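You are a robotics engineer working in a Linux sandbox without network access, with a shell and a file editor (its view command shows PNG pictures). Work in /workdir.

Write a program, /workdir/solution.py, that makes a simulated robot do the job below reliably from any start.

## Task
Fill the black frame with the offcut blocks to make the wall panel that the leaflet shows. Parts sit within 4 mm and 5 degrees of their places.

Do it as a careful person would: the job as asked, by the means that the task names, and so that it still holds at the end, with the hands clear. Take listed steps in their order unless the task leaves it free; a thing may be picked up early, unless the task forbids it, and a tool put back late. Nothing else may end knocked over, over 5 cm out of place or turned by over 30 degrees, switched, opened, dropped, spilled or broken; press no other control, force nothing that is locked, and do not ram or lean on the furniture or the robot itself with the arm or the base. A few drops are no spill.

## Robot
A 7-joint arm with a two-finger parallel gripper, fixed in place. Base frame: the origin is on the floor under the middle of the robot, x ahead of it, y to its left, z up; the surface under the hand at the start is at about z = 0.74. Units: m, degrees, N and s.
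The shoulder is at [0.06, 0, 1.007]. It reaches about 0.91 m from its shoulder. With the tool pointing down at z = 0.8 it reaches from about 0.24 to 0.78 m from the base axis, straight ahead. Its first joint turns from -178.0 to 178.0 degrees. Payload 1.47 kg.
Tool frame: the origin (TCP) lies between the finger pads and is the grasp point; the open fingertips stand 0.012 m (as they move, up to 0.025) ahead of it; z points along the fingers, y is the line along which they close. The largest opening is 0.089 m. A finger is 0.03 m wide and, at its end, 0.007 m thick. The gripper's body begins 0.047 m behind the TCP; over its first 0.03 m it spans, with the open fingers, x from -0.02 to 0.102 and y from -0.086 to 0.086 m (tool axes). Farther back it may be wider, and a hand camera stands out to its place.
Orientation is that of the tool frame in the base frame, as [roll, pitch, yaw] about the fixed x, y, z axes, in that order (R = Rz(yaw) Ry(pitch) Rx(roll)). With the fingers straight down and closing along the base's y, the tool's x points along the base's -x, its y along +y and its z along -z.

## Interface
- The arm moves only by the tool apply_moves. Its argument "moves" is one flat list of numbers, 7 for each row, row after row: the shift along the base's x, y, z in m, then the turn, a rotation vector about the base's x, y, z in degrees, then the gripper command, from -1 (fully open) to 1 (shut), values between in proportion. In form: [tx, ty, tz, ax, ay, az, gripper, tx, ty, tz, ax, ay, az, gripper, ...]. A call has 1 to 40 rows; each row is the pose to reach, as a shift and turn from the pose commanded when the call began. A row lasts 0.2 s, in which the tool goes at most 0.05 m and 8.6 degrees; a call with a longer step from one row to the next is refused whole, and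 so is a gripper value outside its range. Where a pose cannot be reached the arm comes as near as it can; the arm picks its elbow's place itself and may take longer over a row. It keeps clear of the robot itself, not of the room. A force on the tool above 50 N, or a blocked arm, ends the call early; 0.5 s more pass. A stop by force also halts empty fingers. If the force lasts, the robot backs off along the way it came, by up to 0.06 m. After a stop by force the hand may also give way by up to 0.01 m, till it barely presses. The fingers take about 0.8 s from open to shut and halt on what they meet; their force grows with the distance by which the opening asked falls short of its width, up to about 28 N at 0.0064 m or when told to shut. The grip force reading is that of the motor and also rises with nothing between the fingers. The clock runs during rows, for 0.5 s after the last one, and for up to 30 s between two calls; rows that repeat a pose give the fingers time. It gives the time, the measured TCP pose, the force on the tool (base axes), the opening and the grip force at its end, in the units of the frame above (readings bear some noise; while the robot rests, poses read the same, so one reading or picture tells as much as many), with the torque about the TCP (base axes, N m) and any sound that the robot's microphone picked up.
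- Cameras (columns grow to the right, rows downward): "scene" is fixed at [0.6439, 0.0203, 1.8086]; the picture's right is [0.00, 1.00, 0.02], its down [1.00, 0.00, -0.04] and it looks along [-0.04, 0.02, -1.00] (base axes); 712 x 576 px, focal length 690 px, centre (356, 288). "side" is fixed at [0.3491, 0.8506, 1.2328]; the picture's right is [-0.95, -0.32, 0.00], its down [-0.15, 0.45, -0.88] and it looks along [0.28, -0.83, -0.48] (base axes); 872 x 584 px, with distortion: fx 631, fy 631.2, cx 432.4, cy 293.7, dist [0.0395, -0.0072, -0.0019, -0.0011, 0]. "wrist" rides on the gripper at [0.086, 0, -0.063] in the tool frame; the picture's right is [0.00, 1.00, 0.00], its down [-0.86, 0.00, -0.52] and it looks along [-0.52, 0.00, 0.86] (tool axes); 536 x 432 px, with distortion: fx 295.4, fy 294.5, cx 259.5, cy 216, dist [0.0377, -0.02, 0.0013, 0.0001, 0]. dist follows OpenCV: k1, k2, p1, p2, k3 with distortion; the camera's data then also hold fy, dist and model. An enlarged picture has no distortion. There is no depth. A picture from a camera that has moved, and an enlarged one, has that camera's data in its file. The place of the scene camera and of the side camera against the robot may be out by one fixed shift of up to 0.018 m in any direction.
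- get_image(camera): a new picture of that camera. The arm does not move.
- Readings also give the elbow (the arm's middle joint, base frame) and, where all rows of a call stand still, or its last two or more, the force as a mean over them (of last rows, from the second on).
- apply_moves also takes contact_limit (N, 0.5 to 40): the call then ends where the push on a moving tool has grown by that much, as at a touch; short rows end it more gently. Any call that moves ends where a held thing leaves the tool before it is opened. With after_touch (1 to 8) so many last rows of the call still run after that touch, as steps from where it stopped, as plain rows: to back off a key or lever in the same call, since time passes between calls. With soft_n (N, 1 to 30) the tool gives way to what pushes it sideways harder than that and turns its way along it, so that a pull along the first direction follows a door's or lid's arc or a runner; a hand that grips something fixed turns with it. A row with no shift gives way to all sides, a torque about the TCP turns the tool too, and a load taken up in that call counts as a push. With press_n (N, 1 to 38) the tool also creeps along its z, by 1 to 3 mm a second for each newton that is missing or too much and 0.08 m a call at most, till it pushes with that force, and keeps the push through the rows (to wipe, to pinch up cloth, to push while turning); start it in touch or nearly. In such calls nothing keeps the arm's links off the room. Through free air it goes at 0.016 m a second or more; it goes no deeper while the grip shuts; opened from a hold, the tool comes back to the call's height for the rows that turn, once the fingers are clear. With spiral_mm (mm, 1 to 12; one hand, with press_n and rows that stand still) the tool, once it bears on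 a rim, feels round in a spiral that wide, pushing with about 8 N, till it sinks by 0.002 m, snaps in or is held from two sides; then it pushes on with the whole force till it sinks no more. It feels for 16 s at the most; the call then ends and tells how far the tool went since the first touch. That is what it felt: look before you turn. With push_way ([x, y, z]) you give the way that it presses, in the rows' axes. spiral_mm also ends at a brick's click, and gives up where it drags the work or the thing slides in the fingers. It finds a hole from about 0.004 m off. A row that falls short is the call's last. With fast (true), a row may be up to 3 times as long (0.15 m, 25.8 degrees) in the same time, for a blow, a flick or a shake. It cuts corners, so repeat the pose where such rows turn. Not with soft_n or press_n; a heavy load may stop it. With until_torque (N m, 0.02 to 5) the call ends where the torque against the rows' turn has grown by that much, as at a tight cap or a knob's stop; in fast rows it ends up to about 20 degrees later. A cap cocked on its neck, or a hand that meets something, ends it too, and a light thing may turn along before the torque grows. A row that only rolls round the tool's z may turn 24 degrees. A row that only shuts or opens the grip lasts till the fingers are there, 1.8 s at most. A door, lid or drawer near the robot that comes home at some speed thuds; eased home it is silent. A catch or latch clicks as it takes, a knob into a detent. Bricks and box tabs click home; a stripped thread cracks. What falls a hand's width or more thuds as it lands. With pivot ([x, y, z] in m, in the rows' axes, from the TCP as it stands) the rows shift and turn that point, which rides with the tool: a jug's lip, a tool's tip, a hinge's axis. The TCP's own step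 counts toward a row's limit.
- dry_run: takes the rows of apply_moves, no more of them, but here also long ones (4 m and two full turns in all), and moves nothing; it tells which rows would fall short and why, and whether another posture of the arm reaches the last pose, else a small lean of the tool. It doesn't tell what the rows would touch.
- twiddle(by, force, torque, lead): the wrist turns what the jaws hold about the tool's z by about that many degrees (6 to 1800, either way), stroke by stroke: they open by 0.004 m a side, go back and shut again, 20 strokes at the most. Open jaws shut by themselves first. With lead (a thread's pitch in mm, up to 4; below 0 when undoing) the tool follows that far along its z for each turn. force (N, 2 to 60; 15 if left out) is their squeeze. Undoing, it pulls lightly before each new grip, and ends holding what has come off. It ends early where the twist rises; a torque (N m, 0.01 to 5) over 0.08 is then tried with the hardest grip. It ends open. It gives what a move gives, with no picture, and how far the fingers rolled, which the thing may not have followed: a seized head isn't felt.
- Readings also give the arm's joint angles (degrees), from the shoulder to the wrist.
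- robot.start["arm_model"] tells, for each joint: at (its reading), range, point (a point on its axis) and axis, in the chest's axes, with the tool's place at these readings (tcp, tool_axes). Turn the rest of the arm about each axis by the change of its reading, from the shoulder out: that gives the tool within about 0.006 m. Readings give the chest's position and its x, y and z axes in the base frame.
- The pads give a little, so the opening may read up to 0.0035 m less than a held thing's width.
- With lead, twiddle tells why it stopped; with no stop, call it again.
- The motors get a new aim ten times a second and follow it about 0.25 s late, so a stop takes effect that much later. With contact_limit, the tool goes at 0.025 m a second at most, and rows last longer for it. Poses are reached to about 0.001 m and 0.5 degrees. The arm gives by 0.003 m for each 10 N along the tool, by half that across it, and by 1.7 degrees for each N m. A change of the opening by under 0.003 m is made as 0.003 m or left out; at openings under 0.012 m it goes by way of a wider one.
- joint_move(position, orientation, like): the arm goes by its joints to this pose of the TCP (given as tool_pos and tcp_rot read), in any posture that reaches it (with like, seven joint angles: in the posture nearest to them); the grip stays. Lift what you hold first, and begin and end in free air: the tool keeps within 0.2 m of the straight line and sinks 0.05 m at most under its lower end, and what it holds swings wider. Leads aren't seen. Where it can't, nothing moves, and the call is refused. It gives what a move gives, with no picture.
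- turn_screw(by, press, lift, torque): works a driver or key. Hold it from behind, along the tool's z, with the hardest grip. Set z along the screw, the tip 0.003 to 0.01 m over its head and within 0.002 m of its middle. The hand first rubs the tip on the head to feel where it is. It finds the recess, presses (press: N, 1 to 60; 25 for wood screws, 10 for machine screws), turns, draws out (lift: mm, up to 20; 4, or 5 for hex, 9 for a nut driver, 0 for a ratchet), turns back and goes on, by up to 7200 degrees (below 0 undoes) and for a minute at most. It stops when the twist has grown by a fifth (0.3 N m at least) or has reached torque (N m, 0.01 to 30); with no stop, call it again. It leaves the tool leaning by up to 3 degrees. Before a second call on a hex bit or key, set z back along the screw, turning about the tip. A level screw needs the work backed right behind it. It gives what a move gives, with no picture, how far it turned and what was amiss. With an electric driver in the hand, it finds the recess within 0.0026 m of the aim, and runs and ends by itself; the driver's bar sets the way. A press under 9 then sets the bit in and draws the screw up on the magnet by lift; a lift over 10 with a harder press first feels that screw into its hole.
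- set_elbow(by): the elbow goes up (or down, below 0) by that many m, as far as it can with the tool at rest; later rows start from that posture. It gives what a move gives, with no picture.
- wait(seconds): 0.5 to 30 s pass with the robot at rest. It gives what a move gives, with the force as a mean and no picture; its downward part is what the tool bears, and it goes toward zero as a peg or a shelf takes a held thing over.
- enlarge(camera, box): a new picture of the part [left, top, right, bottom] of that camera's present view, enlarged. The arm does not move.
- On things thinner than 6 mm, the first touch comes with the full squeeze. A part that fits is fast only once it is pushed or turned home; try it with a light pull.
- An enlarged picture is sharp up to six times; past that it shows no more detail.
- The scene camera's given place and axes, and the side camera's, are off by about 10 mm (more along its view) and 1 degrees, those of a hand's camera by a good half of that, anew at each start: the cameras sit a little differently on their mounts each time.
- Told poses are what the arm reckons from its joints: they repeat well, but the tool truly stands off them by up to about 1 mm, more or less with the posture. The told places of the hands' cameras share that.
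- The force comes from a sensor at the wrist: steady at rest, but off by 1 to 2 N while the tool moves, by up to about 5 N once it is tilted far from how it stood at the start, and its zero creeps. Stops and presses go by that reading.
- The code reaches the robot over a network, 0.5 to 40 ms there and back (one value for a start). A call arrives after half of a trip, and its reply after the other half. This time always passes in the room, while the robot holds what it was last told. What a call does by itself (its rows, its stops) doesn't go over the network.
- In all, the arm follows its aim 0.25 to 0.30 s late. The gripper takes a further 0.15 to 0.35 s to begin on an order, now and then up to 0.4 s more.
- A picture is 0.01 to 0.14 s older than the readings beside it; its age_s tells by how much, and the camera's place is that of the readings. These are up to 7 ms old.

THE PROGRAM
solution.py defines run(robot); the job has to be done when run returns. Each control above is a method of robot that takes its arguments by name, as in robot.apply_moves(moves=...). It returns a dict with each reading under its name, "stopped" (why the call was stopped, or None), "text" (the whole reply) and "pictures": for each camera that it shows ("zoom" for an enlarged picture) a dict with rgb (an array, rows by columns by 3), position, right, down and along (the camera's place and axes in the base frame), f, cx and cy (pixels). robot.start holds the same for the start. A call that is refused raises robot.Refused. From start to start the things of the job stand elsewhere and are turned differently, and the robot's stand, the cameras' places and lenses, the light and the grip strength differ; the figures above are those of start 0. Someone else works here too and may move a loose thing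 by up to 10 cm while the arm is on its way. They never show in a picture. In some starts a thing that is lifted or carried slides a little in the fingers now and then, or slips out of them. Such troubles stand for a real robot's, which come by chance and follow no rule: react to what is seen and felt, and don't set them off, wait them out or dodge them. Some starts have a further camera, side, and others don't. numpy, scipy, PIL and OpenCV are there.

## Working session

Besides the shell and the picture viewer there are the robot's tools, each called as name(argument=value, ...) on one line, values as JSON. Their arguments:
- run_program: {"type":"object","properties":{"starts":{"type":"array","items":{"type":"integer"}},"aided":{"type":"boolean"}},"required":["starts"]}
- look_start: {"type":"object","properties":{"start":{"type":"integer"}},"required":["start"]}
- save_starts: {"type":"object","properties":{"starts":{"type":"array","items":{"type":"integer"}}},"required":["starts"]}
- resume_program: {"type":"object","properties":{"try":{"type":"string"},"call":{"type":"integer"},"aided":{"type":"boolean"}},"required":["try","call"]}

Start 0 reads:
time: 0.0
tool_pos: [0.4341, -0.159, 1.0439]
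tcp_rot: [-180.0, -0.2, 179.9]
force: [0.0, 0.0, 0.0]
torque: [0.0, 0.0, 0.0]
width: 0.0888
finger_force: 0.0
joint angles: [-42.2, -14.6, 16.9, 118.8, 4.3, 75.4, 153.2]
elbow: [0.0511, 0.0281, 1.303]
chest position: [-0.0002, -0.0, 1.0071]
chest axes: [[1.0, 0.0, 0.0], [0.0, 1.0, 0.0], [0.0, 0.0, 1.0]]
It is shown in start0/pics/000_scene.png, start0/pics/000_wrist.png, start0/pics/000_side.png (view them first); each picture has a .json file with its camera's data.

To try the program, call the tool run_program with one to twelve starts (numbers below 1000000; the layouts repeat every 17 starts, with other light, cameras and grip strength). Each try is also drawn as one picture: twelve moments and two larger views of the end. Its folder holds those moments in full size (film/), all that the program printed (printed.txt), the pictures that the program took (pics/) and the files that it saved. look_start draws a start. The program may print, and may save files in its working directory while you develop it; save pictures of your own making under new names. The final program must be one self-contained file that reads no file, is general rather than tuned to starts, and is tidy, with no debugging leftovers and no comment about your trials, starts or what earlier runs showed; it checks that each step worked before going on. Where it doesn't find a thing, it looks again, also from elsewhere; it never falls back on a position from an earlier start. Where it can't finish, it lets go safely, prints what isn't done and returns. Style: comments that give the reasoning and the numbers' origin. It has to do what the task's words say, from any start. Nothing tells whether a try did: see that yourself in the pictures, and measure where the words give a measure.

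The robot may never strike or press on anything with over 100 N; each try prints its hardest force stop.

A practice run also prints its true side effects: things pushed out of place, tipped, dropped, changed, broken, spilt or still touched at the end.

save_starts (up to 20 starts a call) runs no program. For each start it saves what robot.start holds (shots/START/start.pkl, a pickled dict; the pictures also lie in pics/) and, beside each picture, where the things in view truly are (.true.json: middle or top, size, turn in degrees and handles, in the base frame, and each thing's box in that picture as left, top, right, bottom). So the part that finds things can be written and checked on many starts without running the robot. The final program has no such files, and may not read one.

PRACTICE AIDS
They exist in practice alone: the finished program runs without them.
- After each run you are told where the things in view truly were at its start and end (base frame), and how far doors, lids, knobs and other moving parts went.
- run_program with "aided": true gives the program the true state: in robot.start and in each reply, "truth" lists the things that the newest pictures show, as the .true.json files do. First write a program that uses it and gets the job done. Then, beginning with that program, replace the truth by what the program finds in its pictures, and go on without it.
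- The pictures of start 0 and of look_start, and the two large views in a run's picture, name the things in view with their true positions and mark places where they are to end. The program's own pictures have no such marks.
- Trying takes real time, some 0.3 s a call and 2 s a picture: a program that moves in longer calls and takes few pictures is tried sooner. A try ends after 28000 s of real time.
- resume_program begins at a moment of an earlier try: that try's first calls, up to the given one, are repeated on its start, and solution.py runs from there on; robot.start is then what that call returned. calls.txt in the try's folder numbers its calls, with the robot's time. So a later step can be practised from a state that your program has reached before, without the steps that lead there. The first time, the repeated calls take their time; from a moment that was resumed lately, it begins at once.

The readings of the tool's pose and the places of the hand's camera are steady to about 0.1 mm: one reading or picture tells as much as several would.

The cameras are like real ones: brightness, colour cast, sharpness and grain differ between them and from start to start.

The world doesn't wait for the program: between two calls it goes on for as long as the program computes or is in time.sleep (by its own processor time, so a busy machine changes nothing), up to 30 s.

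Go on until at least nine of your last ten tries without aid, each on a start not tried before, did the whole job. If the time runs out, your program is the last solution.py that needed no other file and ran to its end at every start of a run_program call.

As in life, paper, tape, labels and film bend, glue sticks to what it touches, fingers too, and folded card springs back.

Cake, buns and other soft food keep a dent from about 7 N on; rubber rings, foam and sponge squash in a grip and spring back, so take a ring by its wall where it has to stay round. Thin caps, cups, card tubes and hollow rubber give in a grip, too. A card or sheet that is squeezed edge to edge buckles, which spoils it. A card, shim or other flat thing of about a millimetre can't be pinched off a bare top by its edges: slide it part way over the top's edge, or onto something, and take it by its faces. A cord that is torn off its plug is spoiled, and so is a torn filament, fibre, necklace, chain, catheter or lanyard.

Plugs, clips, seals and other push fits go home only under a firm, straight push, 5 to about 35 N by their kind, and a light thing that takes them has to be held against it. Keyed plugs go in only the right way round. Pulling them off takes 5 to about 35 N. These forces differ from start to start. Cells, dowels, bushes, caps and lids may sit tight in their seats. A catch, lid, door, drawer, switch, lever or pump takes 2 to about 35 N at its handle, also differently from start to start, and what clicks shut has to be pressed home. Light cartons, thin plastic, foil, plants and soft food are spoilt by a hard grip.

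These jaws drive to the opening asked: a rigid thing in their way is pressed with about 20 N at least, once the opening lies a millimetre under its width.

```bash
cd /workdir; ls -laR . | head -50; cat start0/pics/*.json; nproc; free -g; python3 -c "import cv2, scipy, numpy; print(cv2.__version__, scipy.__version__, numpy.__version__)"; python3 --version
```

```text
.:
total 16
drwxr-xr-x  4 agent agent 4096 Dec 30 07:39 .
drwxr-xr-x 22 root  root  4096 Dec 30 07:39 ..
drwxr-xr-x  2 agent agent 4096 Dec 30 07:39 pics
drwxr-xr-x  3 agent agent 4096 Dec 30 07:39 start0

./pics:
total 8
drwxr-xr-x 2 agent agent 4096 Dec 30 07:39 .
drwxr-xr-x 4 agent agent 4096 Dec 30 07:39 ..

./start0:
total 12
drwxr-xr-x 3 agent agent 4096 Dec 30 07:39 .
drwxr-xr-x 4 agent agent 4096 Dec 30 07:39 ..
drwxr-xr-x 2 agent agent 4096 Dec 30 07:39 pics

./start0/pics:
total 1448
drwxr-xr-x 2 agent agent   4096 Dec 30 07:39 .
drwxr-xr-x 3 agent agent   4096 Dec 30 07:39 ..
-rw-r--r-- 1 agent agent    196 Jan  1  1970 000_scene.json
-rw-r--r-- 1 agent agent 511542 Jan  1  1970 000_scene.png
-rw-r--r-- 1 agent agent    278 Jan  1  1970 000_side.json
-rw-r--r-- 1 agent agent 664526 Jan  1  1970 000_side.png
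-rw-r--r-- 1 agent agent    271 Jan  1  1970 000_wrist.json
-rw-r--r-- 1 agent agent 281070 Jan  1  1970 000_wrist.png
{"position": [0.6439, 0.0203, 1.8086], "right": [0.0, 0.9999, 0.0173], "down": [0.9994, 0.0006, -0.0352], "along": [-0.0352, 0.0173, -0.9992], "f": 689.5, "cx": 356.0, "cy": 288.0, "age_s": 0.104}{"position": [0.3491, 0.8506, 1.2328], "right": [-0.9471, -0.321, 0.0], "down": [-0.1526, 0.4502, -0.8798], "along": [0.2824, -0.8332, -0.4753], "f": 631.0, "cx": 432.4, "cy": 293.7, "fy": 631.2, "dist": [0.0395, -0.0072, -0.0019, -0.0011, 0], "model": "radial", "age_s": 0.057}{"position": [0.3484, -0.158, 1.1066], "right": [-0.0012, 1.0, 0.0014], "down": [0.8571, 0.0003, 0.5152], "along": [0.5152, 0.0018, -0.8571], "f": 295.4, "cx": 259.5, "cy": 216.0, "fy": 294.5, "dist": [0.0377, -0.02, 0.0013, 0.0001, 0], "model": "radial", "age_s": 0.018}2
               total        used        free      shared  buff/cache   available
Mem:               3           0           3           0           0           3
Swap:              0           0           0
4.12.0 1.16.1 2.3.5
Python 3.13.15
```

View /workdir/start0/pics/000_scene.png

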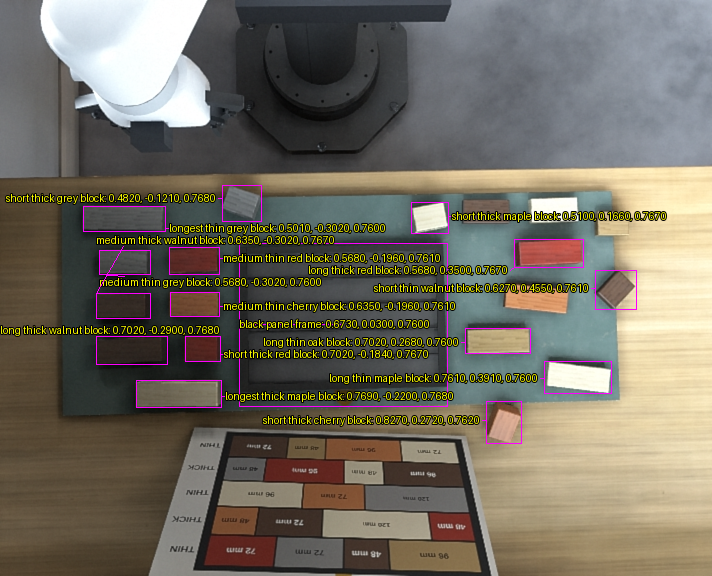

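View /workdir/start0/pics/000_wrist.png

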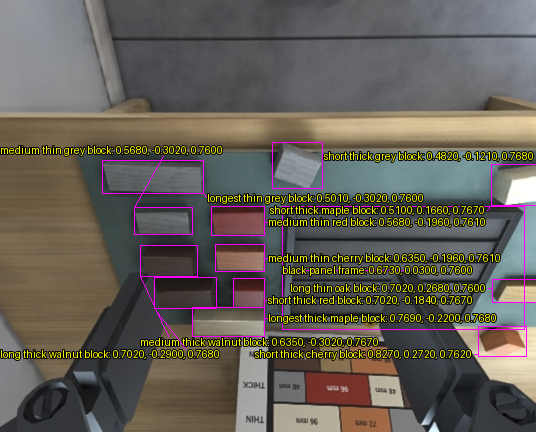

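View /workdir/start0/pics/000_side.png

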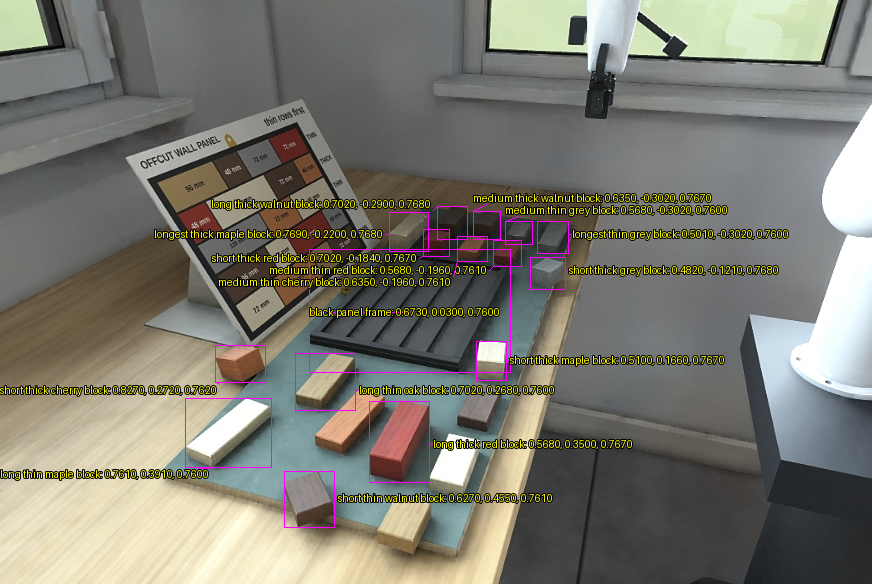

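save_starts(starts=[0,1,2,3,4,5,6,7,8,9,10,11,12,13,14,15,16])

```text
shots/0: start.pkl, pics/000_scene.true.json, pics/000_wrist.true.json, pics/000_side.true.json
shots/1: start.pkl, pics/000_scene.true.json, pics/000_wrist.true.json, pics/000_side.true.json
shots/2: start.pkl, pics/000_scene.true.json, pics/000_wrist.true.json, pics/000_side.true.json
shots/3: start.pkl, pics/000_scene.true.json, pics/000_wrist.true.json, pics/000_side.true.json
shots/4: start.pkl, pics/000_scene.true.json, pics/000_wrist.true.json, pics/000_side.true.json
shots/5: start.pkl, pics/000_scene.true.json, pics/000_wrist.true.json, pics/000_side.true.json
shots/6: start.pkl, pics/000_scene.true.json, pics/000_wrist.true.json, pics/000_side.true.json
shots/7: start.pkl, pics/000_scene.true.json, pics/000_wrist.true.json, pics/000_side.true.json
shots/8: start.pkl, pics/000_scene.true.json, pics/000_wrist.true.json, pics/000_side.true.json
shots/9: start.pkl, pics/000_scene.true.json, pics/000_wrist.true.json, pics/000_side.true.json
shots/10: start.pkl, pics/000_scene.true.json, pics/000_wrist.true.json, pics/000_side.true.json
shots/11: start.pkl, pics/000_scene.true.json, pics/000_wrist.true.json, pics/000_side.true.json
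shots/12: start.pkl, pics/000_scene.true.json, pics/000_wrist.true.json, pics/000_side.true.json
shots/13: start.pkl, pics/000_scene.true.json, pics/000_wrist.true.json, pics/000_side.true.json
shots/14: start.pkl, pics/000_scene.true.json, pics/000_wrist.true.json, pics/000_side.true.json
shots/15: start.pkl, pics/000_scene.true.json, pics/000_wrist.true.json, pics/000_side.true.json
shots/16: start.pkl, pics/000_scene.true.json, pics/000_wrist.true.json, pics/000_side.true.json
```

```bash
cd /workdir; ls -la shots/0 shots/0/pics; cat shots/0/pics/000_scene.true.json; python3 -c "
import pickle
s=pickle.load(open('shots/0/start.pkl','rb'))
for k,v in s.items():
    if k=='pictures':
        for c,p in v.items(): print(c,{a:(b if a!='rgb' else b.shape) for a,b in p.items()})
    else: print(k,v)
"
```

```text
shots/0:
total 3388
drwxr-xr-x  3 agent agent    4096 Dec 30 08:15 .
drwxr-xr-x 19 agent agent    4096 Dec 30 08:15 ..
drwxr-xr-x  2 agent agent    4096 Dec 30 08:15 pics
-rw-r--r--  1 agent agent 3455982 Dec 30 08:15 start.pkl

shots/0/pics:
total 1416
drwxr-xr-x 2 agent agent   4096 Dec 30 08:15 .
drwxr-xr-x 3 agent agent   4096 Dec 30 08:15 ..
-rw-r--r-- 1 agent agent    196 Jan  1  1970 000_scene.json
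-rw-r--r-- 1 agent agent 493831 Jan  1  1970 000_scene.png
-rw-r--r-- 1 agent agent   2956 Jan  1  1970 000_scene.true.json
-rw-r--r-- 1 agent agent    278 Jan  1  1970 000_side.json
-rw-r--r-- 1 agent agent 658493 Jan  1  1970 000_side.png
-rw-r--r-- 1 agent agent   2960 Jan  1  1970 000_side.true.json
-rw-r--r-- 1 agent agent    271 Jan  1  1970 000_wrist.json
-rw-r--r-- 1 agent agent 259046 Jan  1  1970 000_wrist.png
-rw-r--r-- 1 agent agent   2873 Jan  1  1970 000_wrist.true.json
{"time_s": 0.0, "things": [{"name": "black panel frame", "centre": [0.673, 0.03, 0.76], "size": [0.314, 0.247, 0.016], "yaw": -90.0, "tilt": 0, "foot_top_z": [0.752, 0.768], "box": [239, 243, 447, 406]}, {"name": "long thin oak block", "centre": [0.702, 0.268, 0.76], "size": [0.096, 0.036, 0.016], "yaw": -90.0, "tilt": 0, "foot_top_z": [0.752, 0.768], "box": [465, 328, 530, 353]}, {"name": "short thin walnut block", "centre": [0.627, 0.455, 0.761], "size": [0.048, 0.036, 0.018], "yaw": 135.0, "tilt": 0, "foot_top_z": [0.752, 0.77], "box": [595, 270, 636, 309]}, {"name": "medium thin grey block", "centre": [0.568, -0.302, 0.76], "size": [0.072, 0.036, 0.016], "yaw": -91.0, "tilt": 0, "foot_top_z": [0.752, 0.768], "box": [99, 250, 150, 274]}, {"name": "medium thin red block", "centre": [0.568, -0.196, 0.761], "size": [0.072, 0.036, 0.018], "yaw": -89.0, "tilt": 0, "foot_top_z": [0.752, 0.77], "box": [169, 247, 219, 274]}, {"name": "short thick red block", "centre": [0.702, -0.184, 0.767], "size": [0.048, 0.036, 0.03], "yaw": -91.0, "tilt": 0, "foot_top_z": [0.752, 0.782], "box": [185, 336, 220, 361]}, {"name": "longest thick maple block", "centre": [0.769, -0.22, 0.768], "size": [0.12, 0.036, 0.032], "yaw": -91.0, "tilt": 0, "foot_top_z": [0.752, 0.784], "box": [136, 380, 221, 407]}, {"name":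 "medium thick walnut block", "centre": [0.635, -0.302, 0.767], "size": [0.072, 0.036, 0.03], "yaw": -91.0, "tilt": 0, "foot_top_z": [0.752, 0.782], "box": [96, 293, 150, 318]}, {"name": "short thick cherry block", "centre": [0.827, 0.272, 0.762], "size": [0.048, 0.036, 0.032], "yaw": -18.0, "tilt": 17, "foot_top_z": [0.74, 0.784], "box": [486, 401, 521, 443]}, {"name": "longest thin grey block", "centre": [0.501, -0.302, 0.76], "size": [0.12, 0.036, 0.016], "yaw": -92.0, "tilt": 0, "foot_top_z": [0.752, 0.768], "box": [83, 206, 165, 231]}, {"name": "medium thin cherry block", "centre": [0.635, -0.196, 0.761], "size": [0.072, 0.036, 0.018], "yaw": -91.0, "tilt": 0, "foot_top_z": [0.752, 0.77], "box": [170, 292, 219, 316]}, {"name": "long thin maple block", "centre": [0.761, 0.391, 0.76], "size": [0.096, 0.036, 0.016], "yaw": 82.0, "tilt": 0, "foot_top_z": [0.752, 0.768], "box": [544, 361, 611, 393]}, {"name": "long thick walnut block", "centre": [0.702, -0.29, 0.768], "size": [0.096, 0.036, 0.032], "yaw": -88.0, "tilt": 0, "foot_top_z": [0.752, 0.784], "box": [96, 336, 167, 364]}, {"name": "short thick maple block", "centre": [0.51, 0.166, 0.767], "size": [0.048, 0.036, 0.03], "yaw": -80.0, "tilt": 0, "foot_top_z": [0.752, 0.782], "box": [411, 202, 448, 233]}, {"name": "long thick red block", "centre": [0.568, 0.35, 0.767], "size": [0.096, 0.036, 0.03], "yaw": -89.0, "tilt": 0, "foot_top_z": [0.752, 0.782], "box": [514, 239, 583, 267]}, {"name": "short thick grey block", "centre": [0.482, -0.121, 0.768], "size": [0.048, 0.036, 0.032], "yaw": 70.0, "tilt": 0, "foot_top_z": [0.752, 0.784], "box": [222, 185, 261, 221]}]}stopped None
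text time: 0.0
tool_pos: [0.4341, -0.159, 1.0439]
tcp_rot: [-180.0, -0.2, 179.9]
force: [0.0, 0.0, 0.0]
torque: [0.0, 0.0, 0.0]
width: 0.0888
finger_force: 0.0
joint angles: [-42.2, -14.6, 16.9, 118.8, 4.3, 75.4, 153.2]
elbow: [0.0511, 0.0281, 1.303]
chest position: [-0.0002, -0.0, 1.0071]
chest axes: [[1.0, 0.0, 0.0], [0.0, 1.0, 0.0], [0.0, 0.0, 1.0]]
time 0.0
tool_pos [0.4341, -0.159, 1.0439]
tcp_rot [-180.0, -0.2, 179.9]
force [0.0, 0.0, 0.0]
torque [0.0, 0.0, 0.0]
width 0.0888
finger_force 0.0
joint angles [-42.2, -14.6, 16.9, 118.8, 4.3, 75.4, 153.2]
elbow [0.0511, 0.0281, 1.303]
chest position [-0.0002, -0.0, 1.0071]
chest axes [[1.0, 0.0, 0.0], [0.0, 1.0, 0.0], [0.0, 0.0, 1.0]]
scene {'position': array([0.6439, 0.0203, 1.8086]), 'right': array([0.    , 0.9999, 0.0173]), 'down': array([ 9.994e-01,  6.000e-04, -3.520e-02]), 'along': array([-0.0352,  0.0173, -0.9992]), 'f': 689.5, 'cx': 356.0, 'cy': 288.0, 'age_s': 0.104, 'rgb': (576, 712, 3)}
wrist {'position': array([ 0.3484, -0.158 ,  1.1066]), 'right': array([-0.0012,  1.    ,  0.0014]), 'down': array([8.571e-01, 3.000e-04, 5.152e-01]), 'along': array([ 0.5152,  0.0018, -0.8571]), 'f': 295.4, 'cx': 259.5, 'cy': 216.0, 'fy': 294.5, 'dist': array([ 0.0377, -0.02  ,  0.0013,  0.0001,  0.    ]), 'model': 'radial', 'age_s': 0.018, 'rgb': (432, 536, 3)}
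side {'position': array([0.3491, 0.8506, 1.2328]), 'right': array([-0.9471, -0.321 ,  0.    ]), 'down': array([-0.1526,  0.4502, -0.8798]), 'along': array([ 0.2824, -0.8332, -0.4753]), 'f': 631.0, 'cx': 432.4, 'cy': 293.7, 'fy': 631.2, 'dist': array([ 0.0395, -0.0072, -0.0019, -0.0011,  0.    ]), 'model': 'radial', 'age_s': 0.057, 'rgb': (584, 872, 3)}
arm_model {'at': [-42.17, -14.64, 16.93, 118.81, 4.32, 75.43, 153.23], 'range': [[-175.0, 175.0], [-116.0, 118.0], [-175.0, 175.0], [-3.0, 181.0], [-175.0, 175.0], [-95.0, 178.0], [-175.0, 175.0]], 'point': [[0.06, 0.0, 0.0], [0.06, 0.0, 0.0], [0.0051, 0.0497, 0.2835], [0.0514, 0.0284, 0.2962], [0.3671, -0.1249, 0.2838], [0.3671, -0.1249, 0.2838], [0.4346, -0.1591, 0.1865]], 'axis': [[0.0, 0.0, 1.0], [0.6713, 0.7412, 0.0], [-0.1873, 0.1696, 0.9676], [0.4333, 0.8982, -0.0736], [0.8627, -0.437, -0.2545], [0.4517, 0.8922, -0.0007], [-0.003, 0.0007, -1.0]], 'slides': [False, False, False, False, False, False, False], 'tcp': [0.4341, -0.159, 0.0367], 'tool_axes': [[-1.0, 0.0014, 0.003], [0.0014, 1.0, 0.0007], [-0.003, 0.0007, -1.0]]}
```

```bash
cd /workdir; python3 -c "
import cv2, numpy as np
for k in range(0,17,6):
    ims=[]
    for i in range(k,k+6):
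        if i<17:
            im=cv2.imread(f'shots/{i}/pics/000_scene.png'); print(i,im.shape)
            im=cv2.resize(im,(712,576)); cv2.putText(im,str(i),(10,30),0,1,(0,255,255),2)
        else: im=np.zeros((576,712,3),np.uint8)
        ims.append(im)
    cv2.imwrite(f'pics/m{k}.png',np.vstack([np.hstack(ims[:3]),np.hstack(ims[3:])]))
"
```

```text
0 (576, 712, 3)
1 (576, 712, 3)
2 (576, 712, 3)
3 (576, 712, 3)
4 (576, 712, 3)
5 (576, 712, 3)
6 (576, 712, 3)
7 (576, 712, 3)
8 (576, 712, 3)
9 (576, 712, 3)
10 (576, 712, 3)
11 (576, 712, 3)
12 (576, 712, 3)
13 (576, 712, 3)
14 (576, 712, 3)
15 (576, 712, 3)
16 (576, 712, 3)
```

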